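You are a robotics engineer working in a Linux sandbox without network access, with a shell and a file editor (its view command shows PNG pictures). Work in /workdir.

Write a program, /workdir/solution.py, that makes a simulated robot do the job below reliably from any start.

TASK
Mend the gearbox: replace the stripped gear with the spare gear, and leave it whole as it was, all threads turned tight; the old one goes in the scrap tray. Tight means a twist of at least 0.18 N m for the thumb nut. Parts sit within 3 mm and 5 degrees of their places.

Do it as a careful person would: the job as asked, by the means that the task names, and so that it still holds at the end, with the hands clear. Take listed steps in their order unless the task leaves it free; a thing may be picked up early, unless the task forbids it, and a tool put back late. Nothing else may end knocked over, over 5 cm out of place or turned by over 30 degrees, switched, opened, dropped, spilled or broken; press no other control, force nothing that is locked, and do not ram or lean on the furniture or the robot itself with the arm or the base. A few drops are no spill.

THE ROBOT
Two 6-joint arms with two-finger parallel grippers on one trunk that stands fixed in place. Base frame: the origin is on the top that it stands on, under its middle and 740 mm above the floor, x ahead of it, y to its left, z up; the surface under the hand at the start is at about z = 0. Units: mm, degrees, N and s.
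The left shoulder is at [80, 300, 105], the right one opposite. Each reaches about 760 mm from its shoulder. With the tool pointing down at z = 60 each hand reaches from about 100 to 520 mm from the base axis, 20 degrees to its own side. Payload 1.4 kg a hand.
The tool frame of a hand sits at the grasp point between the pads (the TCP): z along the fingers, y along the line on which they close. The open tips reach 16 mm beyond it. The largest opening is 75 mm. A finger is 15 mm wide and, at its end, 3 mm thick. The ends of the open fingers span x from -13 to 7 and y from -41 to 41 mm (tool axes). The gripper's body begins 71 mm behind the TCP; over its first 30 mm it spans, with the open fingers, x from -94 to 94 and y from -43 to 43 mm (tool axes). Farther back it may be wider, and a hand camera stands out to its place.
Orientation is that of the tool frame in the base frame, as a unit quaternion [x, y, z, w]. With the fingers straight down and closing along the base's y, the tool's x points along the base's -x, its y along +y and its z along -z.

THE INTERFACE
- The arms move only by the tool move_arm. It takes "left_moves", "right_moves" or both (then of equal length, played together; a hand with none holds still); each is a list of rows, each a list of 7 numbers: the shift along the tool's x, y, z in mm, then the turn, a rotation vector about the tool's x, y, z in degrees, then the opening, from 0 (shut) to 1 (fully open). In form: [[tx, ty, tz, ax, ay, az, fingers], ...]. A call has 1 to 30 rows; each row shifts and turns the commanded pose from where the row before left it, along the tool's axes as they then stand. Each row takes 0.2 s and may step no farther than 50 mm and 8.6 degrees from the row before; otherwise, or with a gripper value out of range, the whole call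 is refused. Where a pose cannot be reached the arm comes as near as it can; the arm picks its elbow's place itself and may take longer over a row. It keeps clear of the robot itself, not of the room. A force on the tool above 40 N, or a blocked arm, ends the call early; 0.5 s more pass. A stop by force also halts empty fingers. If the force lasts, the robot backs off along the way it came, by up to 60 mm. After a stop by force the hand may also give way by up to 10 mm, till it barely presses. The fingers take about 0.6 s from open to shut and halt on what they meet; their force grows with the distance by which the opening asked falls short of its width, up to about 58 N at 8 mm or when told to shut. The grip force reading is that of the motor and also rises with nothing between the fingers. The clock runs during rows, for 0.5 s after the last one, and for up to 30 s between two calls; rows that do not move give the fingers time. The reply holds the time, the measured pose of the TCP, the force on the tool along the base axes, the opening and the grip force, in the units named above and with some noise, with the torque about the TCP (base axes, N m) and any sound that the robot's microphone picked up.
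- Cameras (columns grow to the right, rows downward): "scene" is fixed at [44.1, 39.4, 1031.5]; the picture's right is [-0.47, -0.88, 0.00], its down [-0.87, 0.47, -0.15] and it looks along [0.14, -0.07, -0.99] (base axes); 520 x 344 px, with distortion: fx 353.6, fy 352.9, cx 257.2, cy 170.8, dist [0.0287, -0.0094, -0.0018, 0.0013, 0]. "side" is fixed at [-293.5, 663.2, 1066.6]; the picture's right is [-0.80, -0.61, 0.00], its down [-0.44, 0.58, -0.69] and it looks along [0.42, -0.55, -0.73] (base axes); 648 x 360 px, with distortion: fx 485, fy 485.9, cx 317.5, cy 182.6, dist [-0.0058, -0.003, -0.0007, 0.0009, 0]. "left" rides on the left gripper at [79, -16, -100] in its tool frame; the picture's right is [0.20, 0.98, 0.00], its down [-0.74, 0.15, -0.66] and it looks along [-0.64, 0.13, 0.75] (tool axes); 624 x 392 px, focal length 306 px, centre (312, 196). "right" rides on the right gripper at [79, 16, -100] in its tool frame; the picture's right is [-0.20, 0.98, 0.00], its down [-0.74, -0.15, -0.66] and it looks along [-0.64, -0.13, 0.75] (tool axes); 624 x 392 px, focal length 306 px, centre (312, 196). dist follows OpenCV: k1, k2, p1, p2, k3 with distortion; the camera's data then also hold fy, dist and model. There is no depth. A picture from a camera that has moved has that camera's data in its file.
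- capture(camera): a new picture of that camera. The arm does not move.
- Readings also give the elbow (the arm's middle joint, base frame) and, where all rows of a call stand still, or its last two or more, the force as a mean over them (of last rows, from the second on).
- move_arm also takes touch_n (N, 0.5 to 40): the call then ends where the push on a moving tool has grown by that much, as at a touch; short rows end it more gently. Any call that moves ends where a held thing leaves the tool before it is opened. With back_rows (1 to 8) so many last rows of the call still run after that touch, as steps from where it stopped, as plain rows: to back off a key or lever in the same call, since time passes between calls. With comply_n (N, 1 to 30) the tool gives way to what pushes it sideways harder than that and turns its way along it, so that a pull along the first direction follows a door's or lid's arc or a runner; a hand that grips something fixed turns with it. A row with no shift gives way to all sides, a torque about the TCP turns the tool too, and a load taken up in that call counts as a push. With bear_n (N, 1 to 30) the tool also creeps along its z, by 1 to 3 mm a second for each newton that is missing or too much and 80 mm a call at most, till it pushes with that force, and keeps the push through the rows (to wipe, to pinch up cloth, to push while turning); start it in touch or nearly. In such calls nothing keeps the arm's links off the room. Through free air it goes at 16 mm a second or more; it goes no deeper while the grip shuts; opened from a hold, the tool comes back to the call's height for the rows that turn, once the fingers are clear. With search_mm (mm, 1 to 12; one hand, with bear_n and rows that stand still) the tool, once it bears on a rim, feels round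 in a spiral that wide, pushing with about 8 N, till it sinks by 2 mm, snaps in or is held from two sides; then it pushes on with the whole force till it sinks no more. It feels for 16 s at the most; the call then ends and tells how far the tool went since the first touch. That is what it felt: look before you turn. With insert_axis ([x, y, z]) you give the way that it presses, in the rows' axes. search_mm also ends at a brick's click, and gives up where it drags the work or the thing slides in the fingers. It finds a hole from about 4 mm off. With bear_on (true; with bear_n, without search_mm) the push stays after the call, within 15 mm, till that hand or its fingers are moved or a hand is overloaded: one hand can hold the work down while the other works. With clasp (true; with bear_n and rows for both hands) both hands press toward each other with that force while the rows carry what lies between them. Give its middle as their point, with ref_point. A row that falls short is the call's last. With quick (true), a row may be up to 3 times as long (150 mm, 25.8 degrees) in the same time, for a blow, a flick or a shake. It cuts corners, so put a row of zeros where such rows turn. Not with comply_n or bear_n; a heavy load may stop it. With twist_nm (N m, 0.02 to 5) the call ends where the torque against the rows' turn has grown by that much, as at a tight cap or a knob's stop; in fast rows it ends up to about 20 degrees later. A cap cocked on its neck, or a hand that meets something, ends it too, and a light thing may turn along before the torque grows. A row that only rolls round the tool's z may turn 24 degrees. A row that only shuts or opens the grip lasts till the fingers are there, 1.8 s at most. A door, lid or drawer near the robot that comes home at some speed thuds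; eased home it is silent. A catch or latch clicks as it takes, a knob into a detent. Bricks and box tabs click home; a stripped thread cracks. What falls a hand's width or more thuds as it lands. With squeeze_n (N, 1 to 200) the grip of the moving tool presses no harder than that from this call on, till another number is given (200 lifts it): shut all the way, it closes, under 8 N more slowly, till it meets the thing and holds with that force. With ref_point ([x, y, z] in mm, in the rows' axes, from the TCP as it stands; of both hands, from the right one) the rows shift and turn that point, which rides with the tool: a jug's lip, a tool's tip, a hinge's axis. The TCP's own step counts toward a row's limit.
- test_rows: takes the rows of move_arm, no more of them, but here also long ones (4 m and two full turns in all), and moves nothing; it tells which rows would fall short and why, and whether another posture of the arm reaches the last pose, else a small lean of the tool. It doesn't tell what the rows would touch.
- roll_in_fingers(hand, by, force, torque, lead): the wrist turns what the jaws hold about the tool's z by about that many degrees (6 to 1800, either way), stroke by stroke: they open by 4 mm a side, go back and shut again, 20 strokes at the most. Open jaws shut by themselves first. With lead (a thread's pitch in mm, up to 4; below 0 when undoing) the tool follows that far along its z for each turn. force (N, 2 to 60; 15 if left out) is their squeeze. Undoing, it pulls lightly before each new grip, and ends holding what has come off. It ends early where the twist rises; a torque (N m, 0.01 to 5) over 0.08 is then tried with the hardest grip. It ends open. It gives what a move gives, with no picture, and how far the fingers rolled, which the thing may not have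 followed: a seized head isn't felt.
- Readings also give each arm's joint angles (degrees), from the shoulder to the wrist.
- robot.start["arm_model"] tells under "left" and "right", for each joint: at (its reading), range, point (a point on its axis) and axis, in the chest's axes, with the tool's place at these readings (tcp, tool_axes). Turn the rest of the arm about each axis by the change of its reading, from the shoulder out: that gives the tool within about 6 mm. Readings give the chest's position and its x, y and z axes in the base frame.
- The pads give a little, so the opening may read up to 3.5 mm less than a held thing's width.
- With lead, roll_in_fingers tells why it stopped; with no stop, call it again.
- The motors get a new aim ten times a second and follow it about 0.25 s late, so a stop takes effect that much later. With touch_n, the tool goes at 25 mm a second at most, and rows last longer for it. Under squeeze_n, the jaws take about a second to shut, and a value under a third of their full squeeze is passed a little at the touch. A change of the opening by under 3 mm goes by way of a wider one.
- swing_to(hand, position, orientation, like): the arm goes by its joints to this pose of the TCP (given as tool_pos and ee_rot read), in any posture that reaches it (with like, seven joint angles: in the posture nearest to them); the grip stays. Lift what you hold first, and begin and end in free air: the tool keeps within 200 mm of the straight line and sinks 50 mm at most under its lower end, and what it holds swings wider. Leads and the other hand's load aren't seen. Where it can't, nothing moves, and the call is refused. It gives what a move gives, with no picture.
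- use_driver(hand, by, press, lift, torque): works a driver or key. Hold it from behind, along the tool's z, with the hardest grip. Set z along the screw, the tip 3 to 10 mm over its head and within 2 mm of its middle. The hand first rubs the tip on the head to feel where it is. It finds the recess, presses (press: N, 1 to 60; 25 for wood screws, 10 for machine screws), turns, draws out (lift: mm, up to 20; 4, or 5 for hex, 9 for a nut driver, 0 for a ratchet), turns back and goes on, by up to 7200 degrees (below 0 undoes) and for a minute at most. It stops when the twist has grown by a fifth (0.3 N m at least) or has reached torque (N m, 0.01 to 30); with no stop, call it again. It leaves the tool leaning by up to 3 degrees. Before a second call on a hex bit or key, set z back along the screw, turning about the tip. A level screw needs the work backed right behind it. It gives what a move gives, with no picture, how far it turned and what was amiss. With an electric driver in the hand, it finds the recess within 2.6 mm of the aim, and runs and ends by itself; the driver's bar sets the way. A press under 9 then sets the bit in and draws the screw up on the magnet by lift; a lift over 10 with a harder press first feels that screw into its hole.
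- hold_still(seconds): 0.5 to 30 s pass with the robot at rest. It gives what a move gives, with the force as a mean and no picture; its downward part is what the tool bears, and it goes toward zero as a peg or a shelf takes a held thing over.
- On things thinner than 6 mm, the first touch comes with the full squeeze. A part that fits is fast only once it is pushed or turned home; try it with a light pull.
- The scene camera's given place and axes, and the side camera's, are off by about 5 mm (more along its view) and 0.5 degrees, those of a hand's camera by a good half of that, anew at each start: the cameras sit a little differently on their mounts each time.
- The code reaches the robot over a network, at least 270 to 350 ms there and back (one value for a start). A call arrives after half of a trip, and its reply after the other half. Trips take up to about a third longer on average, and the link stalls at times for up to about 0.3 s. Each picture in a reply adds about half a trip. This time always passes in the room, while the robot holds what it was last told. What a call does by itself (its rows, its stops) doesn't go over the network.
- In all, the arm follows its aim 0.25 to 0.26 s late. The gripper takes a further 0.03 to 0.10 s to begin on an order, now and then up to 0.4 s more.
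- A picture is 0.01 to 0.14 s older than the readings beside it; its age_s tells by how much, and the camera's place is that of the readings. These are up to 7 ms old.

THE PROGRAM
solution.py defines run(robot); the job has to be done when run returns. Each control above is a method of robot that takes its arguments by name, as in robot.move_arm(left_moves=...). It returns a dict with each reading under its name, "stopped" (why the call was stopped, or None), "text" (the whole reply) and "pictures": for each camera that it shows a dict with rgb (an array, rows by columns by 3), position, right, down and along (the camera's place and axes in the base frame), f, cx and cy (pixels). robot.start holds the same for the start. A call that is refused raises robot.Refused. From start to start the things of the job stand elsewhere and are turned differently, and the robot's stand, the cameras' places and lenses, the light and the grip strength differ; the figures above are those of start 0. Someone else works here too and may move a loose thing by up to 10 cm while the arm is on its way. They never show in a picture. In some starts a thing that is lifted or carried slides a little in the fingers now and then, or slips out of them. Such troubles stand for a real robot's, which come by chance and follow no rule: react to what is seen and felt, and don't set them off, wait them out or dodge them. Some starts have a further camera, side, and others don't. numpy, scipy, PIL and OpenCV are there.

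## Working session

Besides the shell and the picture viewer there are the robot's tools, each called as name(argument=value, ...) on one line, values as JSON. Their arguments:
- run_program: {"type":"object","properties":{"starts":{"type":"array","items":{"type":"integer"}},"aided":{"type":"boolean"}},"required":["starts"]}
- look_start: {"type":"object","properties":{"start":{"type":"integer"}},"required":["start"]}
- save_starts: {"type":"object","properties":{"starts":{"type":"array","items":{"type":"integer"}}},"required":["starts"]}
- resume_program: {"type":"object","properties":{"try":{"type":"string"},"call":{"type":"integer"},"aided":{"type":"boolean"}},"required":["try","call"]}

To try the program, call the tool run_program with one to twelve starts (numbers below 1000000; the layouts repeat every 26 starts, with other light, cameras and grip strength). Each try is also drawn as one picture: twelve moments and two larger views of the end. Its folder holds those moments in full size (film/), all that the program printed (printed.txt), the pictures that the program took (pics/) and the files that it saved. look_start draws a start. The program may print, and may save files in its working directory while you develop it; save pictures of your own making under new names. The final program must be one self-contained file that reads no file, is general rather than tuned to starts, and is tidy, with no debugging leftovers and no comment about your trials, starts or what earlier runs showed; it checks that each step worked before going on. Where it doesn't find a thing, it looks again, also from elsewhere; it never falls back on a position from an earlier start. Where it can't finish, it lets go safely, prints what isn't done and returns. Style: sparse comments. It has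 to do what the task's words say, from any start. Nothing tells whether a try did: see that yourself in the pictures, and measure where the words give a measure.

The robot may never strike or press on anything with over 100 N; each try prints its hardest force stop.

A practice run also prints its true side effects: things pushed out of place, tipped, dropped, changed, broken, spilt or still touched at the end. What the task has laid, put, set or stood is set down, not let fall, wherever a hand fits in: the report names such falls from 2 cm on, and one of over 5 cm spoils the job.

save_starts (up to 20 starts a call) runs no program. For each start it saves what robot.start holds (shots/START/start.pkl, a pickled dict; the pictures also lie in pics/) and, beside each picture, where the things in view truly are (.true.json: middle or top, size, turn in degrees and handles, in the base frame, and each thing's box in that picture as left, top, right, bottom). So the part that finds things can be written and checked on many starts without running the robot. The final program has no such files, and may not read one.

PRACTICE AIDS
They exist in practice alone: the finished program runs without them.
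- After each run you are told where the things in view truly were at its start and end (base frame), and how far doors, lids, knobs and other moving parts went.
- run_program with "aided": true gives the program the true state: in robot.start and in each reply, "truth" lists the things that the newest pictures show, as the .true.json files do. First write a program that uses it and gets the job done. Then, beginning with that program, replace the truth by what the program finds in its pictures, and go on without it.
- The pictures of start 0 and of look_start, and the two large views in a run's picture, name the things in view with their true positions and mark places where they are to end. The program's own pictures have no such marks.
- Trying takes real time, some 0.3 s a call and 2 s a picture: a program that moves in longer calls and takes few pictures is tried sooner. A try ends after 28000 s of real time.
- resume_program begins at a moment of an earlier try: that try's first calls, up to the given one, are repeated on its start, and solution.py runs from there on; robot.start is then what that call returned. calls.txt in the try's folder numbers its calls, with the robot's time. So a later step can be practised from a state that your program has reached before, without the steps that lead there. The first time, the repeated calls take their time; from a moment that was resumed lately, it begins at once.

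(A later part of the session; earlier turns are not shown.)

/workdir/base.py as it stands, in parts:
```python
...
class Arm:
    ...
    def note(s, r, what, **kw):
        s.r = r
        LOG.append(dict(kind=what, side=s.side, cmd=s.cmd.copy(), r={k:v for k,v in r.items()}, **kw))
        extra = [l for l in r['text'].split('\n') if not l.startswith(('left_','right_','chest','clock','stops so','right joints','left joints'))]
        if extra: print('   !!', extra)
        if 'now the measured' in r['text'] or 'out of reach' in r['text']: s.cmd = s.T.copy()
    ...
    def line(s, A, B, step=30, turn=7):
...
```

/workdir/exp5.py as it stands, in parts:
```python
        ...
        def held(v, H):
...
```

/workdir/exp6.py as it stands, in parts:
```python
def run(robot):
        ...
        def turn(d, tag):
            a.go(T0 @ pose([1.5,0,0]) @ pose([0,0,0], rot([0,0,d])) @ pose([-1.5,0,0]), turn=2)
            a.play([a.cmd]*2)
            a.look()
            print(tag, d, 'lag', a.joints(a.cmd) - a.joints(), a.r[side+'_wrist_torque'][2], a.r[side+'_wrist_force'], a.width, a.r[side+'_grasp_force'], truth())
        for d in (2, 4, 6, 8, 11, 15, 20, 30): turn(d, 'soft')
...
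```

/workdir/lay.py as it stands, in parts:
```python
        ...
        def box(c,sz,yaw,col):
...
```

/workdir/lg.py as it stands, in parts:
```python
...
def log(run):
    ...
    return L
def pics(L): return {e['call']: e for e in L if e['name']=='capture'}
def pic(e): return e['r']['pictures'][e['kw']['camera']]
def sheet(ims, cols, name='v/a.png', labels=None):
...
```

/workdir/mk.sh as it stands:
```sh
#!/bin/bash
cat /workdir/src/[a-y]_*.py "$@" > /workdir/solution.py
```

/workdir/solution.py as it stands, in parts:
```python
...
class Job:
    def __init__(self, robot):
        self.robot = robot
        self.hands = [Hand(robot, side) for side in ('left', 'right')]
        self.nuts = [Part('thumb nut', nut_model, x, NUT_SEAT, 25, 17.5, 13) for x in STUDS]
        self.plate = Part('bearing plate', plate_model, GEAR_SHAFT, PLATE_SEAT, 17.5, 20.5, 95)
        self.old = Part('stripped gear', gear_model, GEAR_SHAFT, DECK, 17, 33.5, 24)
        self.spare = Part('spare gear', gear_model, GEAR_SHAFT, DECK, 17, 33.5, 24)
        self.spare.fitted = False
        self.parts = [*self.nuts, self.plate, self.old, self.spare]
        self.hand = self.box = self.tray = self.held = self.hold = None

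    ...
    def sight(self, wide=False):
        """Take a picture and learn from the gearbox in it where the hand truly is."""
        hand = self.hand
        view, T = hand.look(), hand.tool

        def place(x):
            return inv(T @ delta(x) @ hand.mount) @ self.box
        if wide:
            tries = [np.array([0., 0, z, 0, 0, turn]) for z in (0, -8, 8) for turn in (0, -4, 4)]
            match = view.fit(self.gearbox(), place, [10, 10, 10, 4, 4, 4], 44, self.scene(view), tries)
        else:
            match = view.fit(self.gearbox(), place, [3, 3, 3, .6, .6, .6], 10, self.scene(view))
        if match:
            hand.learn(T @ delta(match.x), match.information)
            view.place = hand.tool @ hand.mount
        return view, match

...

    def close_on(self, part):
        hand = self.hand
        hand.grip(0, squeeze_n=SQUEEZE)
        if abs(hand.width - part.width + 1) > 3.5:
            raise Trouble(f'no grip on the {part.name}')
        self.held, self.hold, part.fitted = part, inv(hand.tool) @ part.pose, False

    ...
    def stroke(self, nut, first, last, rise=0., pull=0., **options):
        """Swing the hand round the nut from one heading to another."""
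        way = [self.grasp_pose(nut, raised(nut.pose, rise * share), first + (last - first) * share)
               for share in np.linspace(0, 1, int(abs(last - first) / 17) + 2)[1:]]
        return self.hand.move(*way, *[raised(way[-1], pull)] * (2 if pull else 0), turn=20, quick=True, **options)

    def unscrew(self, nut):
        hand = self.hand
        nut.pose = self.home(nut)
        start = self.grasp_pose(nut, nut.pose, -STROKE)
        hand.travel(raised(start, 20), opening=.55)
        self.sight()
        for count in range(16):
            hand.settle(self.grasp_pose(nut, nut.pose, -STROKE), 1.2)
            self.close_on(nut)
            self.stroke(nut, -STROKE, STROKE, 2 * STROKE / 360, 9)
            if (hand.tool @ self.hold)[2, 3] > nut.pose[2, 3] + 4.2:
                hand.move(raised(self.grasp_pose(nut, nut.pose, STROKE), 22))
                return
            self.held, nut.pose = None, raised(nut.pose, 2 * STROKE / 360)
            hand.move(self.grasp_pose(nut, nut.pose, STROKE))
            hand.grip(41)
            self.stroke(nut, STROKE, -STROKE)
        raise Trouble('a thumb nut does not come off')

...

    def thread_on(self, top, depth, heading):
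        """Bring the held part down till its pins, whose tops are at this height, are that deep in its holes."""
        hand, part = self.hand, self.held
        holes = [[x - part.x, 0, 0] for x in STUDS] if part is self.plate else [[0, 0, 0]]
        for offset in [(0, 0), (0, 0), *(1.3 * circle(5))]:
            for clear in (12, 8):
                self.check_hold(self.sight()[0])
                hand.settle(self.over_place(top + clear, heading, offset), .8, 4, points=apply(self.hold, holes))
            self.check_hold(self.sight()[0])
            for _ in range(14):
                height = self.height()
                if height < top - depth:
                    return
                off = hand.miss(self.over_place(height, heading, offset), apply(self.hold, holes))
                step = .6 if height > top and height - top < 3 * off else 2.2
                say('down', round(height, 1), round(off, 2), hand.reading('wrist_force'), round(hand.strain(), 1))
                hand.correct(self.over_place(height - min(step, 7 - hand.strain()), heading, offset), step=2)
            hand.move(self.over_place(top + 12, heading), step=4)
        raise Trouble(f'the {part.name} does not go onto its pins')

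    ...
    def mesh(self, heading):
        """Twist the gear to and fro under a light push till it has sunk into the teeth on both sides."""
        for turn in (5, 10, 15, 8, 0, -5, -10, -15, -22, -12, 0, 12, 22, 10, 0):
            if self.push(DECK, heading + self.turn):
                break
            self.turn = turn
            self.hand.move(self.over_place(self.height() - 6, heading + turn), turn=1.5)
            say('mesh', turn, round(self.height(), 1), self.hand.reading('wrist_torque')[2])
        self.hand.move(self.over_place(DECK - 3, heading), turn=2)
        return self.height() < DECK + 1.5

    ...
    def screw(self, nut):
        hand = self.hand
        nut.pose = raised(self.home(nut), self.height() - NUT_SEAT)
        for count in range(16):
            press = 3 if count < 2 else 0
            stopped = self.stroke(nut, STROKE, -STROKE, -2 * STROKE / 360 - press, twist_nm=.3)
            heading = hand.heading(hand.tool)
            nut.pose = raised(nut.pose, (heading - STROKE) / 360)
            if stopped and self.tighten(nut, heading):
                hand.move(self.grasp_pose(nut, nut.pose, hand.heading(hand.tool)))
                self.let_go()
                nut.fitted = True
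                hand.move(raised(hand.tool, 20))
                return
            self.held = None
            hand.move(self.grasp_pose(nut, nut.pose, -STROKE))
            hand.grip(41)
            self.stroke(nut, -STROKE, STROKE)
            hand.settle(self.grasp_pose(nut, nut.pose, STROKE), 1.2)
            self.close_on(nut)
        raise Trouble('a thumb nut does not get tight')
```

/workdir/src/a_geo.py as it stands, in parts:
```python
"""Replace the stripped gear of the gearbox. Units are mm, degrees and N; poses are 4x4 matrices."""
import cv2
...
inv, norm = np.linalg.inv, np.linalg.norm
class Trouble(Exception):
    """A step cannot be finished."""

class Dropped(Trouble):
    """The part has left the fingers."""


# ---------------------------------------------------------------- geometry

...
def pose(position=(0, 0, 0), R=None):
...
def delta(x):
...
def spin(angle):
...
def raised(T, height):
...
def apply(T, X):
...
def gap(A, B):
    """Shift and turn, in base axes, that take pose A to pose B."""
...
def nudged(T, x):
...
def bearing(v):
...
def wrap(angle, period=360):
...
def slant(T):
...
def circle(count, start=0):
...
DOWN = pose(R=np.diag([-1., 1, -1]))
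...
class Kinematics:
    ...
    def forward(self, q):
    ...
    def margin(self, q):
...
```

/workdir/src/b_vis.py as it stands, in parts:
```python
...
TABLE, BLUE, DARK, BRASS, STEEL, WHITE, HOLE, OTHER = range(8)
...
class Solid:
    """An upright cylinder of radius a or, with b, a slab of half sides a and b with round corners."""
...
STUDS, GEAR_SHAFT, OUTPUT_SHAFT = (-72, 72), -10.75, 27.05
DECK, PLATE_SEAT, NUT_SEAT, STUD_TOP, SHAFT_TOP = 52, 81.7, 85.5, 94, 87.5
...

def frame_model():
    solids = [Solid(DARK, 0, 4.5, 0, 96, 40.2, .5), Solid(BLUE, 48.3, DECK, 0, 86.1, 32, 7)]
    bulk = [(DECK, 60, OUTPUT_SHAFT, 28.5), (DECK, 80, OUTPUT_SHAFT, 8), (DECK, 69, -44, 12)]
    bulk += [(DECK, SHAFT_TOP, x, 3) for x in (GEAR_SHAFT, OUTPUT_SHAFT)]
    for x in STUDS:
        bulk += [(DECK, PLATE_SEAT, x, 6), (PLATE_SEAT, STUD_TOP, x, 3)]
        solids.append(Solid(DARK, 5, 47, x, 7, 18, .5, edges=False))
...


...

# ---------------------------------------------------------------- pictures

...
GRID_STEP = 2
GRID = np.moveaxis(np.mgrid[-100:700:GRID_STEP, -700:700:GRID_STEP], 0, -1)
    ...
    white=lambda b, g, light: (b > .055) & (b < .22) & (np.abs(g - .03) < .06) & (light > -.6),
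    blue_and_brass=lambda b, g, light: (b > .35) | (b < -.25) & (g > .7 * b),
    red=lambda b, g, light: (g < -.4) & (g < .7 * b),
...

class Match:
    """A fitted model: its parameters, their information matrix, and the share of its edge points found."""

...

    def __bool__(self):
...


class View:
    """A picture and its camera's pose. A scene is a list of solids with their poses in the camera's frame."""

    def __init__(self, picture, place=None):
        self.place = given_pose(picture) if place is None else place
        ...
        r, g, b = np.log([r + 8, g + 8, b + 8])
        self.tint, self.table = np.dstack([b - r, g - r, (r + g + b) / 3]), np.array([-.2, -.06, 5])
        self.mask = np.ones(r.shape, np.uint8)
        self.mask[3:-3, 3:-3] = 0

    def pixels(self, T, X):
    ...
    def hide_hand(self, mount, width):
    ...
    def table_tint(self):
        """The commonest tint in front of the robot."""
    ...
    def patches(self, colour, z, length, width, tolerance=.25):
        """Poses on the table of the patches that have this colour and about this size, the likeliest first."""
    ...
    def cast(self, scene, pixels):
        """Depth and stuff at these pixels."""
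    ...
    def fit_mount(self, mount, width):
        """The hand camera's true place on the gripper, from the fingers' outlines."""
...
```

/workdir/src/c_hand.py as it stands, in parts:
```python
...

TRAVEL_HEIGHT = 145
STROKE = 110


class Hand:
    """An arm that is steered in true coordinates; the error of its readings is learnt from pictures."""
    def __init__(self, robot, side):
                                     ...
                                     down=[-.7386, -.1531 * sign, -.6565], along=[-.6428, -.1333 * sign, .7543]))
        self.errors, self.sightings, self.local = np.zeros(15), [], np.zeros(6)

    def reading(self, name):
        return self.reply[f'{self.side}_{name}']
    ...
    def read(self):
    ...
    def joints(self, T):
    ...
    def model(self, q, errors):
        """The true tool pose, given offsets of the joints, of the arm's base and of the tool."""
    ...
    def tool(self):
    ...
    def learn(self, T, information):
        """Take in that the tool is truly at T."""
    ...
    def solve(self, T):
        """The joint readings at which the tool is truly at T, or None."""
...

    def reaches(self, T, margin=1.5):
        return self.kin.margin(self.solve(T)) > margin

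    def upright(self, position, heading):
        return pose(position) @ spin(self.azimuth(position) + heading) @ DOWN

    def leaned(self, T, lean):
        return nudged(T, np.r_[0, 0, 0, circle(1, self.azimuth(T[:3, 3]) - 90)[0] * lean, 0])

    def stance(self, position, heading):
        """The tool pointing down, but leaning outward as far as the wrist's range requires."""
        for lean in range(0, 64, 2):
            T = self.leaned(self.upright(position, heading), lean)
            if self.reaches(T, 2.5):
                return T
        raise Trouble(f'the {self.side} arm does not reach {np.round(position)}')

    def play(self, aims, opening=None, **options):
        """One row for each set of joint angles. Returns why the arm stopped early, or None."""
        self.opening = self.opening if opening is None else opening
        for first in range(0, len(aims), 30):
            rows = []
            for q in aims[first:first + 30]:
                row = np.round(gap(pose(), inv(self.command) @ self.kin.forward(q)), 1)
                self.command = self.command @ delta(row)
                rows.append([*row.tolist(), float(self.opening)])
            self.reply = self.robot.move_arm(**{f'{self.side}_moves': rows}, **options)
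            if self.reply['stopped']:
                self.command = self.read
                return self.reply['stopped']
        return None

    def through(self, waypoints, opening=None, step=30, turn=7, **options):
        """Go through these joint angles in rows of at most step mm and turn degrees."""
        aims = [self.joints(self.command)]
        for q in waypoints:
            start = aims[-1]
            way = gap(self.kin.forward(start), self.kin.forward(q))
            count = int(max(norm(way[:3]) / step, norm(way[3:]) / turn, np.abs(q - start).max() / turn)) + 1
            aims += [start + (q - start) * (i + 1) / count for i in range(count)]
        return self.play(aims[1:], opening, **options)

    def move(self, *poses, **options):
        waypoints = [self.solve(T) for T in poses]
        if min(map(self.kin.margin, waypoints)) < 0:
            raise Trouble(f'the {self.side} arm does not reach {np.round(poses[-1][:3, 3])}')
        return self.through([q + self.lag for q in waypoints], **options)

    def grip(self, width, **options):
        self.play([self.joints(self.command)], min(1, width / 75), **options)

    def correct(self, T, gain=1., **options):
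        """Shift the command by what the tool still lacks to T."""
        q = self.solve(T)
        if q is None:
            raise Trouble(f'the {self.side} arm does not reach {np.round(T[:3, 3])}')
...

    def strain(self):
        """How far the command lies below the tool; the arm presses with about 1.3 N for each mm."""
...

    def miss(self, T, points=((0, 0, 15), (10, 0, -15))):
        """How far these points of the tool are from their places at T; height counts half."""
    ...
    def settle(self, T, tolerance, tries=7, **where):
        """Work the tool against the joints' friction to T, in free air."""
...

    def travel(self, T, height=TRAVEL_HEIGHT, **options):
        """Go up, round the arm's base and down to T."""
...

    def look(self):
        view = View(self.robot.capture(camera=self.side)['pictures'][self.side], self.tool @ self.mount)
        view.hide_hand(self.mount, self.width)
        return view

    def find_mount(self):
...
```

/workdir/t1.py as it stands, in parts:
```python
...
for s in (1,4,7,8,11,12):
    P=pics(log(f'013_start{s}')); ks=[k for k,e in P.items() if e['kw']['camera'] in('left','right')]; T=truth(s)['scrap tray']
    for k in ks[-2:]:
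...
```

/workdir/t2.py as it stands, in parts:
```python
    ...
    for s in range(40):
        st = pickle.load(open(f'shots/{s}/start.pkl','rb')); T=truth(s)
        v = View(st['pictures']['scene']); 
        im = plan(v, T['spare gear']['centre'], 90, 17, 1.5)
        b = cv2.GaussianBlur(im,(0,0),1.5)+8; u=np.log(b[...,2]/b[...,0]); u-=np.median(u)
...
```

```bash
cd /workdir && cp -r src old/src_ctx2 && python3 - <<'EOF'
p='src/b_vis.py'; s=open(p).read()
s=s.replace('''def frame_model():''','''def tray_model():
    return [Solid(BRASS, 0, 28, 0, 60, 50, 10)]


def frame_model():''')
s=s.replace("def __init__(self, picture, place=None):","def __init__(self, picture, place=None, table=None):")
s=s.replace("self.tint, self.table = np.dstack([b - r, g - r, (r + g + b) / 3]), np.array([-.2, -.06, 5])","self.tint, self.table = np.dstack([b - r, g - r, (r + g + b) / 3]), table")
s=s.replace('''        self.mask[3:-3, 3:-3] = 0
''','''        self.mask[3:-3, 3:-3] = 0
''')
s=s.replace('''class Match:''','''def cells(points):
    index = np.round((np.asarray(points)[..., :2] - GRID[0, 0]) / GRID_STEP).astype(int)
    return tuple(np.moveaxis(np.clip(index, 0, np.array(GRID.shape[:2]) - 1), -1, 0))


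class Match:''')
open(p,'w').write(s)

p='src/c_hand.py'; s=open(p).read()
s=s.replace('''        self.errors, self.sightings, self.local = np.zeros(15), [], np.zeros(6)
''','''        self.errors, self.sightings, self.local = np.zeros(15), [], np.zeros(6)
        self.outward, self.table, self.held, self.hold = -sign, None, None, None
''')
a=s.index("    def reaches(self"); b=s.index("    def through(self")
s=s[:a]+'''    def upright(self, position, heading):
        return pose(position) @ spin(self.azimuth(position) + heading) @ DOWN

    def around(self, radius, azimuth, heading=0, height=TRAVEL_HEIGHT):
        return self.upright(np.r_[self.base + radius * circle(1, azimuth)[0], height], heading)

    def stance(self, T):
        """T, leaning outward as far as the wrist's range requires, and the joint readings for it."""
        axis = circle(1, self.azimuth(T[:3, 3]) - 90)[0]
        for lean in (*range(8), *range(8, 64, 2)):
            leaned = nudged(T, np.r_[0, 0, 0, axis * lean, 0])
            q = self.solve(leaned)
            if self.kin.margin(q) > 1:
                return leaned, q
        raise Trouble(f'the {self.side} arm does not reach {np.round(T[:3, 3])}')

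    def play(self, aims, opening=None, **options):
        """One row for each set of joint angles. Returns why the arm stopped early, or None."""
        self.opening = self.opening if opening is None else opening
        for first in range(0, len(aims), 30):
            rows, command = [], self.command
            for q in aims[first:first + 30]:
                row = np.round(gap(pose(), inv(command) @ self.kin.forward(q)), 1)
                command = command @ delta(row)
                rows.append([*row.tolist(), float(self.opening)])
            try:
                self.reply = self.robot.move_arm(**{f'{self.side}_moves': rows}, **options)
            except self.robot.Refused as refusal:
                raise Trouble(f'a move was refused: {refusal}')
            self.command = self.read if self.reply['stopped'] else command
            if self.held and self.width < self.held.width - 6:
                part, self.held = self.held, None
                part.pose = pose([*self.tool[:2, 3], 0])
                raise Trouble(f'the {part.name} slipped out of the fingers')
            if self.reply['stopped']:
                return self.reply['stopped']
        return None

'''+s[b:]
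a=s.index("    def move(self"); b=s.index("    def grip(self")
s=s[:a]+'''    def move(self, *poses, **options):
        return self.through([self.stance(T)[1] + self.lag for T in poses], **options)

'''+s[b:]
a=s.index("        q = self.solve(T)\n        if q is None:"); b=s.index("    def strain(self")
s=s[:a]+'''        change = self.stance(T)[1] - self.joints(self.read)
        return self.through([self.joints(self.command) + gain * change], **options)

'''+s[b:]
a=s.index("    def travel(self")
s=s[:a]+'''    def travel(self, T, **options):
        """Go up, round the arm's base and down to T."""
        ends = [np.array([norm(E[:2, 3] - self.base), self.azimuth(E[:3, 3]), self.heading(E)]) for E in (self.tool, T)]
        change = np.abs(ends[1] - ends[0])
        way = [self.around(*place) for place in np.linspace(*ends, int(max(change / [40, 10, 40])) + 2)]
        stopped = self.move(*way, T, **options)
        if stopped:
            raise Trouble(f'the {self.side} arm was stopped on its way: {stopped}')

    def draw_in(self):
        self.travel(self.around(REST_RADIUS, self.azimuth(self.tool[:3, 3])))

    def rest(self):
        """Fold the arm first, so that it swings aside close to its own base."""
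        self.draw_in()
        self.travel(self.around(REST_RADIUS, 70 * self.outward))

    def look(self):
        view = View(self.robot.capture(camera=self.side)['pictures'][self.side], self.tool @ self.mount, self.table)
        view.hide_hand(self.mount, self.width)
        return view

    def check_camera(self):
        """Learn how the camera sits on the gripper, and the table's tint in it."""
        for azimuth in (0, 25, -25):
            self.travel(self.around(REST_RADIUS, azimuth * self.outward), opening=1)
            view = self.look()
            match = View(view.picture).fit_mount(self.mount, self.width)
            if match.share > .8:
                self.mount, self.table = self.mount @ delta(match.x), view.table_tint()
                return
        raise Trouble(f'the {self.side} camera does not show the fingers')
'''
s=s.replace("TRAVEL_HEIGHT = 145\nSTROKE = 110\n","TRAVEL_HEIGHT, REST_RADIUS = 145, 130\n")
s=s.replace('''    def look(self):
        view = View(self.robot.capture(camera=self.side)['pictures'][self.side], self.tool @ self.mount, self.table)
        view.hide_hand(self.mount, self.width)
        return view
''','''    def look(self, fingers=False):
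        view = View(self.robot.capture(camera=self.side)['pictures'][self.side], self.tool @ self.mount, self.table)
        if not fingers:
            view.hide_hand(self.mount, self.width)
        return view
''').replace('''            view = self.look()
            match = View(view.picture).fit_mount(self.mount, self.width)
''','''            view = self.look(fingers=True)
            match = view.fit_mount(self.mount, self.width)
''')
open(p,'w').write(s)
p='src/a_geo.py'; s=open(p).read()
s=s.replace('''class Dropped(Trouble):
    """The part has left the fingers."""


''','')
open(p,'w').write(s)
EOF
cat > src/d_job.py <<'EOF'


# ---------------------------------------------------------------- the job

SQUEEZE = 45
STROKE = 110
HAND_FOOTPRINT = np.vstack([np.mgrid[-94:95:8, -48:49:8, 0:1].reshape(3, -1).T,
                            *[np.mgrid[-70:9:8, -48:49:8, 0:1].reshape(3, -1).T] * 2])


class Thing:
    """From above it is a patch of some colour and size at a height. The fingers take it by a width at a height."""

    def __init__(self, name, model, patch, place=None, width=None, grip=None):
        self.name, self.model, self.patch, self.width, self.grip = name, model, patch, width, grip
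        self.x, self.z = place or (0, 0)
        self.solids, self.pose, self.fitted = model(), None, False


class Job:
    def __init__(self, robot):
        self.robot = robot
        self.hands = [Hand(robot, side) for side in ('left', 'right')]
        self.cameras = [name for name in robot.start['pictures'] if name not in ('left', 'right')]
        self.nuts = [Thing('thumb nut', nut_model, ('brass', 10, 28, 26), (x, NUT_SEAT), 25, 17.5) for x in STUDS]
        self.plate = Thing('bearing plate', plate_model, ('blue_and_brass', 3, 168, 31), (GEAR_SHAFT, PLATE_SEAT), 17.5, 20.5)
        self.old = Thing('stripped gear', gear_model, ('brown', 15, 49, 46), (GEAR_SHAFT, DECK), 17, 33.5)
        self.spare = Thing('spare gear', gear_model, ('white', 15, 49, 46), (GEAR_SHAFT, DECK), 17, 33.5)
        self.tray = Thing('scrap tray', tray_model, ('red', 20, 122, 102))
        self.things = [*self.nuts, self.plate, self.old, self.spare, self.tray]
        for part in (*self.nuts, self.plate, self.old):
            part.fitted = True
        self.hand = self.box = None
        self.bare = np.zeros(GRID.shape[:2], np.uint8)

    # ------------------------------------------------------------ seeing

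    def home(self, part):
        return self.box @ pose([part.x, 0, part.z])

    def gearbox(self):
        return frame_model() + [s for part in self.things if part.fitted for s in part.model(part.x, part.z)]

    def loose(self, but=None):
        if self.hand and self.hand.held:
            self.hand.held.pose = self.hand.tool @ self.hand.hold
        return [thing for thing in self.things if not thing.fitted and thing.pose is not None and thing is not but]

    def scene(self, view, but=None):
        things = [(t.solids, t.pose) for t in self.loose(but) if not (t is self.tray and but is self.old)]
        return [(solids, inv(view.place) @ T) for solids, T in things + [(self.gearbox(), self.box)] * bool(but)]

    def overviews(self, pictures=None):
        """The fixed cameras' views; what they show of the bare table is kept."""
        views = []
        for name in self.cameras:
            view = View((pictures or self.robot.capture(camera=name)['pictures'])[name])
            view.table = view.table_tint()
            if name == 'scene':
                self.bare |= cv2.morphologyEx(view.plan('bare', 0), cv2.MORPH_OPEN, np.ones((3, 3), np.uint8))
            views.append(view)
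        return sorted(views, key=lambda view: view.place[2, 2])

    def room(self):
        """For each cell of the GRID, how far away the nearest thing is that is not known to be low."""
        bare = cv2.morphologyEx(self.bare, cv2.MORPH_CLOSE, np.ones((5, 5), np.uint8))
        return cv2.distanceTransform(np.pad(bare, 1), cv2.DIST_L2, 5)[1:-1, 1:-1] * GRID_STEP

    def spot_gearbox(self, view):
        for T in view.patches('blue_and_brass', 55, 184, 72):
            match = view.fit(self.gearbox(), lambda x: inv(view.place) @ T @ delta(x), [15, 15, .1, .01, .01, 5], 8)
            if match:
                return T @ delta(match.x)
        return None

    def candidates(self, thing, view):
        """Where patches in the view suggest that the thing lies."""
        found, near_table = [], cv2.dilate(self.bare, np.ones((71, 71) if thing is self.tray else (31, 31), np.uint8))
        twins = [(t.solids, inv(view.place) @ t.pose) for t in self.loose(thing) if t.patch == thing.patch]
        for T in view.patches(*thing.patch):
            pixel = view.pixels(inv(view.place), raised(T, thing.patch[1])[None, :3, 3])
            taken = np.isfinite(view.cast([(self.gearbox(), inv(view.place) @ self.box), *twins], pixel)[0][0])
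            if not taken and near_table[cells(T[:3, 3])] and norm(T[:2, 3] - self.hand.base) < 700:
                found += [T @ spin(turn) @ pose([thing.x, 0, 0]) for turn in (0, 180)] if thing is self.plate else [T]
        return sorted(found, key=lambda T: norm(T[:2, 3] - (self.box if thing.pose is None else thing.pose)[:2, 3]))

    def survey(self):
        views = self.overviews(self.robot.start['pictures'])
        for hand in self.hands:
            hand.rest()
        views = self.overviews() + views
        self.box = next((T for T in map(self.spot_gearbox, views) if T is not None), None)
        for hand in self.hands:
            if self.box is None:
                hand.check_camera()
                for azimuth in (0, 25, 50):
                    if self.box is None:
                        hand.travel(hand.around(220, -azimuth * hand.outward))
                        self.box = self.spot_gearbox(hand.look())
                hand.rest()
        if self.box is None:
            raise Trouble('the gearbox was not found')
        self.hand = min(self.hands, key=lambda hand: norm(hand.base - self.box[:2, 3]))
        self.hand.check_camera()
        self.calibrate()
        views += self.overviews()
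        for thing in (self.spare, self.tray):
            thing.pose = next((T for view in views for T in self.candidates(thing, view)), None)
            if thing.pose is None:
                self.find(thing)
            self.bare |= norm(GRID - thing.pose[:2, 3], axis=2) < .75 * thing.patch[2] + 10

    def fit_gearbox(self, view, box, wide):
        T, mount = self.hand.tool, self.hand.mount

        def place(x):
            return inv(T @ delta(x) @ mount) @ box
        if wide:
            tries = [np.array([0., 0, z, 0, 0, turn]) for z in (0, -8, 8) for turn in (0, -4, 4)]
            return view.fit(self.gearbox(), place, [10, 10, 10, 4, 4, 4], 44, self.scene(view), tries)
        return view.fit(self.gearbox(), place, [3, 3, 3, .6, .6, .6], 10, self.scene(view))

    def sight(self):
        """Take a picture and learn from the gearbox in it where the hand truly is."""
        hand = self.hand
        view = hand.look()
        if hand.sightings:
            match = self.fit_gearbox(view, self.box, False) or self.fit_gearbox(view, self.box, True)
        else:
            both = [(self.fit_gearbox(view, box, True), box) for box in (self.box, self.box @ spin(180))]
            match, self.box = max(both, key=lambda fit: fit[0].count)
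        if match:
            hand.learn(hand.tool @ delta(match.x), match.information)
            view.place = hand.tool @ hand.mount
        return view, match

    def calibrate(self):
        hand, seen = self.hand, 0
        for x, heading in ((0, 0), (50, -80), (-50, 80), (0, 35), (0, -35), (30, 0)):
            hand.travel(hand.upright(apply(self.box, [x, 0, TRAVEL_HEIGHT]), heading))
            seen += bool(self.sight()[1])
            if seen == 3:
                return
        raise Trouble('the gearbox was not recognised from close by')

    def match(self, thing, T, view, sigma, reach):
        fit = view.fit_gear if thing.model is gear_model else lambda *given: view.fit(thing.solids, *given)
        round_ = thing not in (self.plate, self.tray)
        sigma = [*sigma[:5], .01 if round_ else sigma[5]]
        return fit(lambda x: inv(view.place) @ T @ delta(x), sigma, reach, self.scene(view, thing))

    def measure(self, thing, view, sigma, reach, places=None):
        """Correct the thing's pose by the view, starting from the best of these places."""
        fits = [(self.match(thing, T, view, sigma, reach), T) for T in ([thing.pose] if places is None else places)]
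        match, T = max(fits, key=lambda fit: bool(fit[0]) * fit[0].count, default=(Match(None), None))
        if match:
            thing.pose = T @ delta(match.x)
        return match

    def recognise(self, thing, view):
        places = ([] if thing.pose is None else [thing.pose]) + self.candidates(thing, view)[:4]
        return self.measure(thing, view, [8, 8, 4, .3, .3, 4], 20, places)

    def guesses(self, thing):
        """Where to look for a thing, the likeliest places first."""
        hand = self.hand
        if thing.pose is not None:
            yield thing.pose[:2, 3]
        for stand_aside in (hand.rest, lambda: hand.travel(hand.upright(raised(self.box, TRAVEL_HEIGHT)[:3, 3], 0))):
            stand_aside()
            for view in self.overviews():
                yield from [T[:2, 3] for T in self.candidates(thing, view)[:3]]
        room = self.room()
        for azimuth in range(-60, 121, 30):
            for radius in (170, 300):
                point = hand.around(radius, -azimuth * hand.outward)[:2, 3]
                if room[cells(point)] > 25 and norm(point) > 160:
                    yield point

    def find(self, thing):
        """Bring the hand over a loose thing and measure its pose."""
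        hand = self.hand
        for point in self.guesses(thing):
            radius, azimuth = norm(point - hand.base), hand.azimuth(point)
            heading = self.roomiest(point) if radius < 380 and thing is not self.tray else 0
            hand.travel(hand.around(np.clip(radius - 15, REST_RADIUS, 480), azimuth, heading), opening=0 if hand.held else 1)
            if self.recognise(thing, hand.look()):
                return
        raise Trouble(f'the {thing.name} was not found')

    def check_hold(self, view):
        """Measure how the part sits in the fingers."""
        hand, part = self.hand, self.hand.held
        part.pose = hand.tool @ hand.hold
        match = self.measure(part, view, [2, 2, 2, 1.5, 1.5, 3], 10) or self.measure(part, view, [5, 5, 5, 8, 8, 8], 26)
        if match:
            hand.hold = inv(hand.tool) @ part.pose
        return match

    def on_pin(self, part):
        """Look whether the part is on its pins; its pose is then measured."""
        hand, last = self.hand, part.pose
        part.fitted, part.pose = False, self.home(part)
        for turn in (0, 30):
            hand.travel(hand.upright(apply(self.box, [.8 * part.x, 0, 135]), self.crosswise(self.box) + turn), opening=1)
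            view, seen = self.sight()
            places = [raised(self.home(part), height) for height in (0, 5)]
            if seen and self.measure(part, view, [.5, .5, 3, 1, 1, .5], 6, places):
                if norm(gap(self.home(part), part.pose)[:2]) < 2.5:
                    part.fitted = True
                    return True
        part.pose = last
        return False

    def confirm_seated(self, part):
        if not self.on_pin(part) or part.pose[2, 3] > part.z + 1.5:
            raise Trouble(f'the {part.name} is not down on its seat')

    # ------------------------------------------------------------ taking and leaving

    def crosswise(self, T):
        """The heading at which the camera looks across the x axis of T."""
        return wrap(bearing(T[:2, 0]) + 90 - self.hand.azimuth(T[:3, 3]), 180)

    def roomiest(self, point):
        """The heading at which the hand, low over this point, keeps clearest of what stands about."""
        crowded = np.clip(1 - self.room() / 25, 0, 1)
        return min(range(-100, 101, 20), key=lambda heading: abs(heading) / 2000 + crowded[
            cells(apply(self.hand.upright(np.r_[point, 0], heading), HAND_FOOTPRINT))].mean())

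    def free_spot(self, part):
        """A place on the bare table near the gearbox."""
        room, points = self.room(), GRID[::4, ::4].reshape(-1, 2)
        radius = norm(points - self.hand.base, axis=1)
        points, radius = points[np.abs(radius - 270) < 80], radius[np.abs(radius - 270) < 80]
        along = (points - self.hand.base)[:, ::-1] * [1, -1] / radius[:, None]
        slack = room[cells(points)] - 95
        for reach in (-90, -45, 0, 45, 90) if part is self.plate else (0,):
            ends = points + reach * along
            slack = np.minimum(slack, room[cells(ends)] - 35)
            for thing in self.loose(part):
                for x in (-60, -20, 20, 60, 85) if thing is self.plate else (0,):
                    keep = 110 if thing is self.tray else 70 if thing.model is gear_model else 55
                    slack = np.minimum(slack, norm(ends - apply(thing.pose, [x, 0, 0])[:2], axis=1) - keep)
        best = (20 * np.minimum(slack, 0) - norm(points - self.box[:2, 3], axis=1)).argmax()
        if slack[best] < -30:
            raise Trouble(f'there is no room on the table for the {part.name}')
        return points[best]

    def grasp_pose(self, part, T, heading):
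        hand = self.hand
        if part is hand.held:
            yaw = bearing((hand.upright(T[:3, 3], heading) @ hand.hold)[:2, 0])
            return pose(T[:3, 3]) @ spin(yaw) @ inv(hand.hold)
        return hand.upright(T[:3, 3] + [0, 0, part.grip], heading) @ pose([-1.5, 0, 0])

    def height(self):
        return (self.hand.tool @ self.hand.hold)[2, 3]

    def close_on(self, part):
        hand = self.hand
        hand.grip(0, squeeze_n=SQUEEZE)
        if abs(hand.width - part.width + 1) > 3.5:
            hand.grip(part.width + 15)
            raise Trouble(f'no grip on the {part.name}')
        hand.held, hand.hold = part, inv(hand.tool) @ part.pose

    def let_go(self):
        hand = self.hand
        part, hand.held = hand.held, None
        part.pose = hand.tool @ hand.hold
        hand.grip(part.width + 15)

    def lower(self, T, limit):
        """Go down from T till the held part stands on something, but no more than limit."""
        hand, top = self.hand, T[2, 3]
        while hand.tool[2, 3] > top - limit:
            before = hand.tool[2, 3]
            hand.move(raised(T, before - top - 7), step=2.5)
            if hand.tool[2, 3] > before - 1.5:
                hand.move(raised(T, hand.tool[2, 3] - top - 2))
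                return
        raise Trouble(f'there is nothing under the {hand.held.name} to set it on')

    def park(self):
        hand, part = self.hand, self.hand.held
        for _ in range(3):
            spot = self.free_spot(part)
            T = self.grasp_pose(part, pose([*spot, 14]), 0)
            hand.travel(raised(T, 20))
            if self.check_hold(hand.look()):
                T = self.grasp_pose(part, pose([*spot, 14]), 0)
            self.lower(T, 32)
            if self.height() < 10:
                self.let_go()
                hand.move(raised(hand.tool, 35))
                self.recognise(part, hand.look())
                return
            self.bare[norm(GRID - spot, axis=2) < 40] = 0
        raise Trouble(f'the {part.name} could not be set down')

    def fetch(self, part):
        hand = self.hand
        self.find(part)
        heading = self.crosswise(part.pose) if part is self.plate else self.roomiest(part.pose[:2, 3])
        hand.travel(raised(self.grasp_pose(part, part.pose, heading), 50), opening=(part.width + 15) / 75)
        for height, tolerance in ((20, 1), (0, .6), (0, .6)):
            if not self.measure(part, hand.look(), [4, 4, 3, .3, .3, 3], 14):
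                raise Trouble(f'the {part.name} is no longer where it was seen')
            T = self.grasp_pose(part, part.pose, heading)
            hand.settle(raised(T, height), tolerance)
        self.close_on(part)
        hand.move(raised(T, 25), step=8)
        self.check_hold(hand.look())

    def take_out(self, part):
        hand = self.hand
        T = self.grasp_pose(part, part.pose, self.crosswise(self.box))
        hand.travel(raised(T, 22), opening=(part.width + 13) / 75)
        self.sight()
        hand.settle(raised(T, 12), 1)
        hand.settle(T, .6)
        self.sight()
        hand.settle(T, .6)
        self.close_on(part)
        lift = STUD_TOP + 10 - part.pose[2, 3]
        hand.move(*[raised(T, height) for height in np.linspace(0, lift, int(lift / 4))[1:]], step=3)
        if self.height() < STUD_TOP + 1:
            hand.move(T, step=3)
            raise Trouble(f'the {part.name} sticks')
        part.fitted = False
        self.check_hold(self.sight()[0])

    def pick(self, part):
        if not part.fitted:
            self.fetch(part)
        elif part in self.nuts:
            self.unscrew(part)
        else:
            self.take_out(part)

    # ------------------------------------------------------------ the thumb nuts

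    def stroke(self, nut, first, last, rise=0., pull=0., **options):
        """Swing the hand round the nut from one heading to another."""
        way = [self.grasp_pose(nut, raised(nut.pose, rise * share), first + (last - first) * share)
               for share in np.linspace(0, 1, int(abs(last - first) / 17) + 2)[1:]]
        return self.hand.move(*way, *[raised(way[-1], pull)] * (2 if pull else 0), turn=20, quick=True, **options)

    def regrip(self, nut, first, last):
        hand = self.hand
        hand.held = None
        hand.move(self.grasp_pose(nut, nut.pose, first))
        hand.grip(nut.width + 16)
        self.stroke(nut, first, last)
        hand.settle(self.grasp_pose(nut, nut.pose, last), 1.2)
        self.close_on(nut)

    def unscrew(self, nut):
        hand = self.hand
        hand.travel(raised(self.grasp_pose(nut, nut.pose, -STROKE), 20), opening=(nut.width + 16) / 75)
        self.sight()
        hand.settle(self.grasp_pose(nut, nut.pose, -STROKE), 1.2)
        self.close_on(nut)
        for _ in range(16):
            self.stroke(nut, -STROKE, STROKE, 2 * STROKE / 360, 11)
            nut.pose = raised(nut.pose, 2 * STROKE / 360)
            if self.height() > nut.pose[2, 3] + 4.3:
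                hand.move(self.grasp_pose(nut, raised(nut.pose, 17), STROKE))
                if self.height() > nut.pose[2, 3] + 9:
                    nut.fitted = False
                    return
            self.regrip(nut, STROKE, -STROKE)
        raise Trouble('a thumb nut does not come off')

    def tighten(self, nut, heading):
        """Turn on in small steps with the full grip. The twist that is read includes the wrist's friction."""
        hand, firm = self.hand, 0
        hand.grip(0, squeeze_n=200)
        while heading > -STROKE - 3:
            heading -= 4
            hand.move(self.grasp_pose(nut, nut.pose, heading), turn=2)
            twist = hand.reading('wrist_torque')[2]
            firm += twist > .27
            if twist > .38 or firm > 5:
                return True
        return False

    def screw(self, nut, heading):
        hand = self.hand
        nut.pose, nut.fitted = raised(self.home(nut), self.height() - NUT_SEAT), True
        self.stroke(nut, heading, STROKE, -2)
        for count in range(16):
            press = 3 if count < 3 else 0
            stopped = self.stroke(nut, STROKE, -STROKE, -2 * STROKE / 360 - press, twist_nm=.3)
            heading = hand.heading(hand.tool)
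            nut.pose = raised(nut.pose, (heading - STROKE) / 360)
            if stopped and self.tighten(nut, heading):
                hand.move(self.grasp_pose(nut, nut.pose, hand.heading(hand.tool)))
                return
            self.regrip(nut, hand.heading(hand.tool), STROKE)
        raise Trouble('a thumb nut does not get tight')

    # ------------------------------------------------------------ fitting

    def over_place(self, height, heading, offset=(0, 0)):
        part = self.hand.held
        goal = self.box @ pose([part.x + offset[0], offset[1], height])
        return goal @ inv(self.hand.hold) if part is self.plate else self.grasp_pose(part, goal, heading)

    def thread_on(self, top, depth, heading):
        """Bring the held part down till its pins, whose tops are at this height, are that deep in its holes."""
        hand, part = self.hand, self.hand.held
        holes = [[x - part.x, 0, 0] for x in STUDS] if part is self.plate else [[0, 0, 0]]
        hand.travel(self.over_place(STUD_TOP + 15, heading))
        for offset in [(0, 0), (0, 0), *(1.3 * circle(5))]:
            for clear in (12, 8):
                self.check_hold(self.sight()[0])
                hand.settle(self.over_place(top + clear, heading, offset), .8, 4, points=apply(hand.hold, holes))
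            if not self.check_hold(self.sight()[0]):
                raise Trouble(f'the {part.name} was not recognised in the fingers')
            for _ in range(14):
                height = self.height()
                if height < top - depth:
                    return
                off = hand.miss(self.over_place(height, heading, offset), apply(hand.hold, holes))
                step = .6 if height > top and height - top < 3 * off else 2.2
                hand.correct(self.over_place(height - min(step, 7 - hand.strain()), heading, offset), step=2)
            hand.move(self.over_place(top + 12, heading), step=4)
        raise Trouble(f'the {part.name} does not go onto its pins')

    def push(self, heading):
        """Lower the held part toward its seat till it gets there or meets something."""
        seat = self.hand.held.z
        while True:
            before = self.height()
            self.hand.move(self.over_place(max(before - 8, seat - 5), heading), step=2.5)
            if self.height() < seat + 1 or self.height() > before - 1.5:
                return self.height() < seat + 1.5

    def mesh(self, heading):
        """Twist the gear to and fro under a light push till it has sunk into the teeth on both sides."""
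        turn = first_mesh = 0
        for following in (5, 10, 15, 8, 0, -5, -10, -15, -22, -12, 0, 12, 22, 10, 0):
            if self.push(heading + turn):
                break
            if self.height() > DECK + 7.2:
                first_mesh = following
            turn = following
            self.hand.move(self.over_place(self.height() - 6, heading + turn), turn=1.5)
        self.hand.move(self.over_place(DECK - 3, heading + first_mesh), turn=2)

    # ------------------------------------------------------------ the steps

    def remove(self, part):
        if part.fitted:
            self.pick(part)
            self.park()

    def scrap(self, gear):
        hand = self.hand
        self.pick(gear)
        self.find(self.tray)
        for height in (70, 24):
            T = hand.stance(hand.upright(self.tray.pose[:3, 3] + [0, 0, gear.grip + height], 0))[0]
            T[:2, 3] += self.tray.pose[:2, 3] - apply(T @ hand.hold, [0, 0, 13])[:2]
            hand.move(T)
            if not self.measure(self.tray, hand.look(), [6, 6, 4, .3, .3, 4], 20) and height > 24:
                raise Trouble('the scrap tray is no longer where it was seen')
        self.lower(T, 40)
        self.let_go()
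        hand.move(raised(hand.tool, 60))
        plan = hand.look().plan('brown', 18)
        inside = (np.abs(apply(inv(self.tray.pose), np.dstack([GRID, plan]))[..., :2]) < [60, 50]).all(2)
        if (plan & inside).sum() * GRID_STEP ** 2 < 500:
            raise Trouble('the stripped gear is not in the tray')

    def install(self, part):
        hand, heading = self.hand, self.crosswise(self.box)
        self.pick(part)
        if part in self.nuts:
            self.thread_on(STUD_TOP, 1.5, heading)
            self.screw(part, heading)
        elif part is self.plate:
            self.thread_on(STUD_TOP, 3, heading)
            part.fitted = True
            self.push(heading)
        else:
            self.thread_on(SHAFT_TOP, 4, heading)
            part.fitted = True
            self.mesh(heading)
        self.let_go()
        hand.move(raised(hand.tool, 30), step=10)
        self.confirm_seated(part)

    def recover(self, part):
        """Get the hand empty and clear, and find out whether the part is on the gearbox."""
        hand = self.hand
        if hand.held and hand.held.fitted:
            self.let_go()
        if hand.held:
            self.park()
        else:
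            hand.grip(part.width + 15)
            hand.move(raised(hand.tool, 25), step=10)
            self.on_pin(part)

    def attempt(self, step, part, tries=5):
        for count in range(tries):
            try:
                if count:
                    self.recover(part)
                return step(part)
            except Trouble as trouble:
                print(f'{trouble}; {"trying again" if count < tries - 1 else "giving up"}')
        raise Trouble(f'the {part.name} could not be handled')

    def mend(self):
        steps = [(self.remove, nut, 'take off a thumb nut') for nut in self.nuts]
        steps += [(self.remove, self.plate, 'lift off the bearing plate'), (self.scrap, self.old, 'scrap the stripped gear'),
                  (self.install, self.spare, 'fit the spare gear'), (self.install, self.plate, 'put the bearing plate back')]
        steps += [(self.install, nut, 'tighten a thumb nut') for nut in self.nuts[::-1]]
        try:
            self.survey()
            for part in self.things:
                if part.fitted:
                    part.pose = self.home(part)
            while steps:
                self.attempt(*steps[0][:2])
                steps.pop(0)
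        except Trouble as trouble:
            print(f'Stopped: {trouble}. Not done: {", ".join(step[2] for step in steps)}.')
        self.withdraw()

    def withdraw(self):
        hand = self.hand
        try:
            if hand and hand.held:
                self.recover(hand.held)
            if hand:
                hand.rest()
        except Trouble as trouble:
            print(f'The hand could not be withdrawn: {trouble}.')


def run(robot):
    Job(robot).mend()
EOF
cat > src/z_dev.py <<'EOF'


import pickle, os, sys, time, traceback
np.set_printoptions(precision=2, suppress=True, linewidth=200)
LOG = []; TXT = []
class Spy:
    def __init__(s, robot):
        s.r = robot; s.start = robot.start; s.Refused = robot.Refused; s.calls = 0; s.truth = robot.start.get('truth'); s.clock = robot.start['clock']
    def __getattr__(s, name):
        def call(**kw):
            r = getattr(s.r, name)(**kw); s.calls += 1; s.clock = r.get('clock', s.clock)
            if r.get('truth'): s.truth = r['truth']
            e = dict(call=s.calls, name=name, kw=kw, r={k: v for k, v in r.items() if k != 'pictures'}, where=[f.name for f in traceback.extract_stack()[-16:-1] if f.name != 'g'])
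            if r.get('pictures'): e['r']['pictures'] = {k: dict(p, rgb=cv2.imencode('.png', p['rgb'])[1]) for k, p in r['pictures'].items()}
            j = JOB[0]
            if j and j.hand:
                h = next((h for h in j.hands if h.side == kw.get('camera')), j.hand)
                if name == 'capture': e.update(tool=h.tool, mount=h.mount, width=h.width, table=h.table, box=j.box, hold=h.hold, held=h.held and j.things.index(h.held), parts=[(p.pose, p.fitted) for p in j.things])
            LOG.append(e)
            extra = [l for l in r['text'].split('\n') if l and not l.startswith(('left_', 'right_', 'chest', 'clock', 'stops so', 'right joints', 'left joints'))]
            if extra and name != 'capture': (say if 'twist' in str(extra) else loud)('  !!', extra)
            return r
        return call
JOB = [None]; SPY = [None]; real_print = print
def say(*a): TXT.append(' '.join(map(str, (f'[{SPY[0].calls} {SPY[0].clock:.0f}s]', *a))))
def loud(*a): say(*a); real_print(TXT[-1][:150])
print = loud
def true(name, near=None):
    ts = [t for t in SPY[0].truth or [] if t['name'] == name]
    if near is not None: ts.sort(key=lambda t: norm(np.array(t['centre'][:2]) - near[:2]))
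    return ts and (ts[0]['centre'], ts[0]['yaw'], ts[0]['tilt'])
def trace(cls, name, show, before=None):
    f = getattr(cls, name)
    def g(self, *a, **k):
        if before: before(self, *a, **k)
        r = f(self, *a, **k); s = show(self, r, *a, **k)
        if s is not None: say(name, *s)
        return r
    g.__name__ = name
    setattr(cls, name, g)
def snapshot(job):
    ix = lambda o, L: next((i for i, p in enumerate(L) if p is o), None)
    return pickle.dumps(dict(hands=[{k: v for k, v in h.__dict__.items() if k not in ('kin', 'robot', 'reply', 'held')} | dict(kin=h.kin.__dict__, held=ix(h.held, job.things), reply={k: v for k, v in h.reply.items() if k != 'pictures'}) for h in job.hands],
        hand=ix(job.hand, job.hands), parts=[{k: v for k, v in p.__dict__.items() if k not in ('model', 'solids')} for p in job.things], rest={k: v for k, v in job.__dict__.items() if isinstance(v, (np.ndarray, int, float, str, tuple))} | dict(cameras=job.cameras)))
def save(job):
    os.makedirs('states', exist_ok=True); import zlib
    open(f'states/{SPY[0].calls}.pkl', 'wb').write(zlib.compress(snapshot(job))); STATES[SPY[0].calls] = zlib.compress(snapshot(job))
STATES = {}
def load(robot, run, call):
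    import zlib
    st = pickle.loads(zlib.decompress(pickle.load(open(f'/workdir/runs/{run}/states.pkl', 'rb'))[call])); shot = pickle.load(open('/workdir/shots/0/start.pkl', 'rb'))
    class R: start = shot
    job = Job(R); job.robot = robot
    for h, d in zip(job.hands, st['hands']):
        h.kin.__dict__.update(d.pop('kin')); h.__dict__.update(d); h.robot = robot; h.held = None if h.held is None else job.things[h.held]
    job.hand = None if st['hand'] is None else job.hands[st['hand']]
    for p, d in zip(job.things, st['parts']): p.__dict__.update({k: v for k, v in d.items() if k not in ('patch', 'width', 'grip')})
    job.__dict__.update(st['rest'])
    return job
def save(job):
    import zlib; STATES[SPY[0].calls] = zlib.compress(snapshot(job))
def dump():
    pickle.dump(LOG, open('log.pkl', 'wb')); pickle.dump(STATES, open('states.pkl', 'wb')); open('trace.txt', 'w').write('\n'.join(TXT) + '\n')
def begin(label):
    def before(s, *a, **k): save(s); say('==', label, *[p.name for p in a if isinstance(p, Thing)])
    return before
for name in ('remove', 'scrap', 'install', 'recover', 'park', 'find', 'screw'): trace(Job, name, lambda *a, **k: None, begin(name))
trace(Job, 'sight', lambda s, r, *a, **k: (f'{r[1].share:.2f} {r[1].count}', r[1].x))
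trace(Job, 'measure', lambda s, r, p, *a, **k: (p.name, bool(r), f'{r.share:.2f} {r.count}', r.x, *([] if p.pose is None else [p.pose[:3, 3], f'tilt {slant(p.pose):.1f}', true(p.name, p.pose[:3, 3])])))
trace(Hand, 'settle', lambda s, r, *a, **k: (f'{r:.2f}', s.lag))
trace(Hand, 'check_camera', lambda s, r: (s.mount[:3, 3], s.table))
trace(Job, 'close_on', lambda s, r, p: (p.name, s.hand.width, s.hand.reading('grasp_force'), s.hand.hold[:3, 3]))
trace(Job, 'stroke', lambda s, r, n, *a, **k: s.hand.held and ((s.hand.tool @ s.hand.hold)[:3, 3] - n.pose[:3, 3], s.hand.reading('wrist_force'), s.hand.reading('wrist_torque')[2], s.hand.width))
trace(Job, 'tighten', lambda s, r, n, h: (r, round(h), round(s.hand.heading(s.hand.tool)), s.hand.reading('wrist_torque')[2], n.pose[2, 3].round(1)))
trace(Job, 'push', lambda s, r, h: (r, round(h), s.height().round(1), s.hand.reading('wrist_force')))
trace(Job, 'thread_on', lambda s, r, *a: (s.height().round(1), s.hand.reading('wrist_force')))
trace(Job, 'lower', lambda s, r, *a: (s.height().round(1), s.hand.reading('wrist_force'), s.hand.tool[:3, 3], f'{slant(s.hand.tool @ DOWN):.0f}'))
trace(Job, 'free_spot', lambda s, r, p: (r, s.room()[cells(r)]))
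trace(Job, 'roomiest', lambda s, r, p: (p, r))
trace(Job, 'survey', lambda s, r: (s.box[:2, 3], bearing(s.box[:2, 0]).round(1), s.spare.pose[:2, 3], s.tray.pose[:2, 3], s.hand.errors))
def run(robot):
    robot = SPY[0] = Spy(robot); job = JOB[0] = Job(robot)
    try: job.mend(); loud('end')
    finally: dump()
EOF
./mk.sh && python3 - <<'EOF'
import pickle, numpy as np
from solution import *
from lg import *
from t2 import truth
np.set_printoptions(precision=1, suppress=True, linewidth=200)
ims=[];lab=[]
for s in range(1,13):
    class R: start = pickle.load(open(f'shots/{s}/start.pkl','rb'))
    job=Job(R); vs=job.overviews(R.start['pictures']); P=pics(log(f'013_start{s}'))
    sc=[pic(e) for e in P.values() if e['kw']['camera']=='scene']; job.cameras=['scene']
    for p in sc: vs=job.overviews({'scene':p})+vs
    job.box=next((T for T in map(job.spot_gearbox, vs) if T is not None), None); job.hand=min(job.hands, key=lambda hand: norm(hand.base - job.box[:2, 3]))
    for t in (job.spare,job.tray):
        t.pose=next((T for v in vs for T in job.candidates(t,v)),None); job.bare |= norm(GRID - t.pose[:2, 3], axis=2) < .75 * t.patch[2] + 10
    im=np.repeat(np.clip(job.room()*2+job.bare*60,0,255).astype(np.uint8)[...,None],3,2); px=lambda p: tuple(int(c) for c in cells(p))[::-1]
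    hd=job.roomiest(job.spare.pose[:2,3]); F=apply(job.hand.upright(job.spare.pose[:3,3],hd),[[-94,-48,0],[94,-48,0],[94,48,0],[-94,48,0]]); cv2.polylines(im,[np.array([px(p) for p in F])],True,(0,200,0),2)
    for t in job.things[:3]:
        sp=job.free_spot(t); t.fitted=False; t.pose=pose([*sp,0])@spin(job.hand.azimuth(sp)-90)
        if t is job.plate: cv2.line(im,px(apply(t.pose,[-73,0,0])),px(apply(t.pose,[95,0,0])),(0,0,255),14)
        else: cv2.circle(im,px(sp),6,(255,160,0),-1)
    cv2.circle(im,px(job.spare.pose[:2,3]),12,(0,200,0),-1); cv2.circle(im,px(job.tray.pose[:2,3]),30,(255,0,0),-1)
    ims.append(cv2.resize(im[::-1,::-1],None,fx=.65,fy=.65)); lab.append((s,hd))
sheet(ims,4,labels=lab)
EOF
```

```text
(no output)
```

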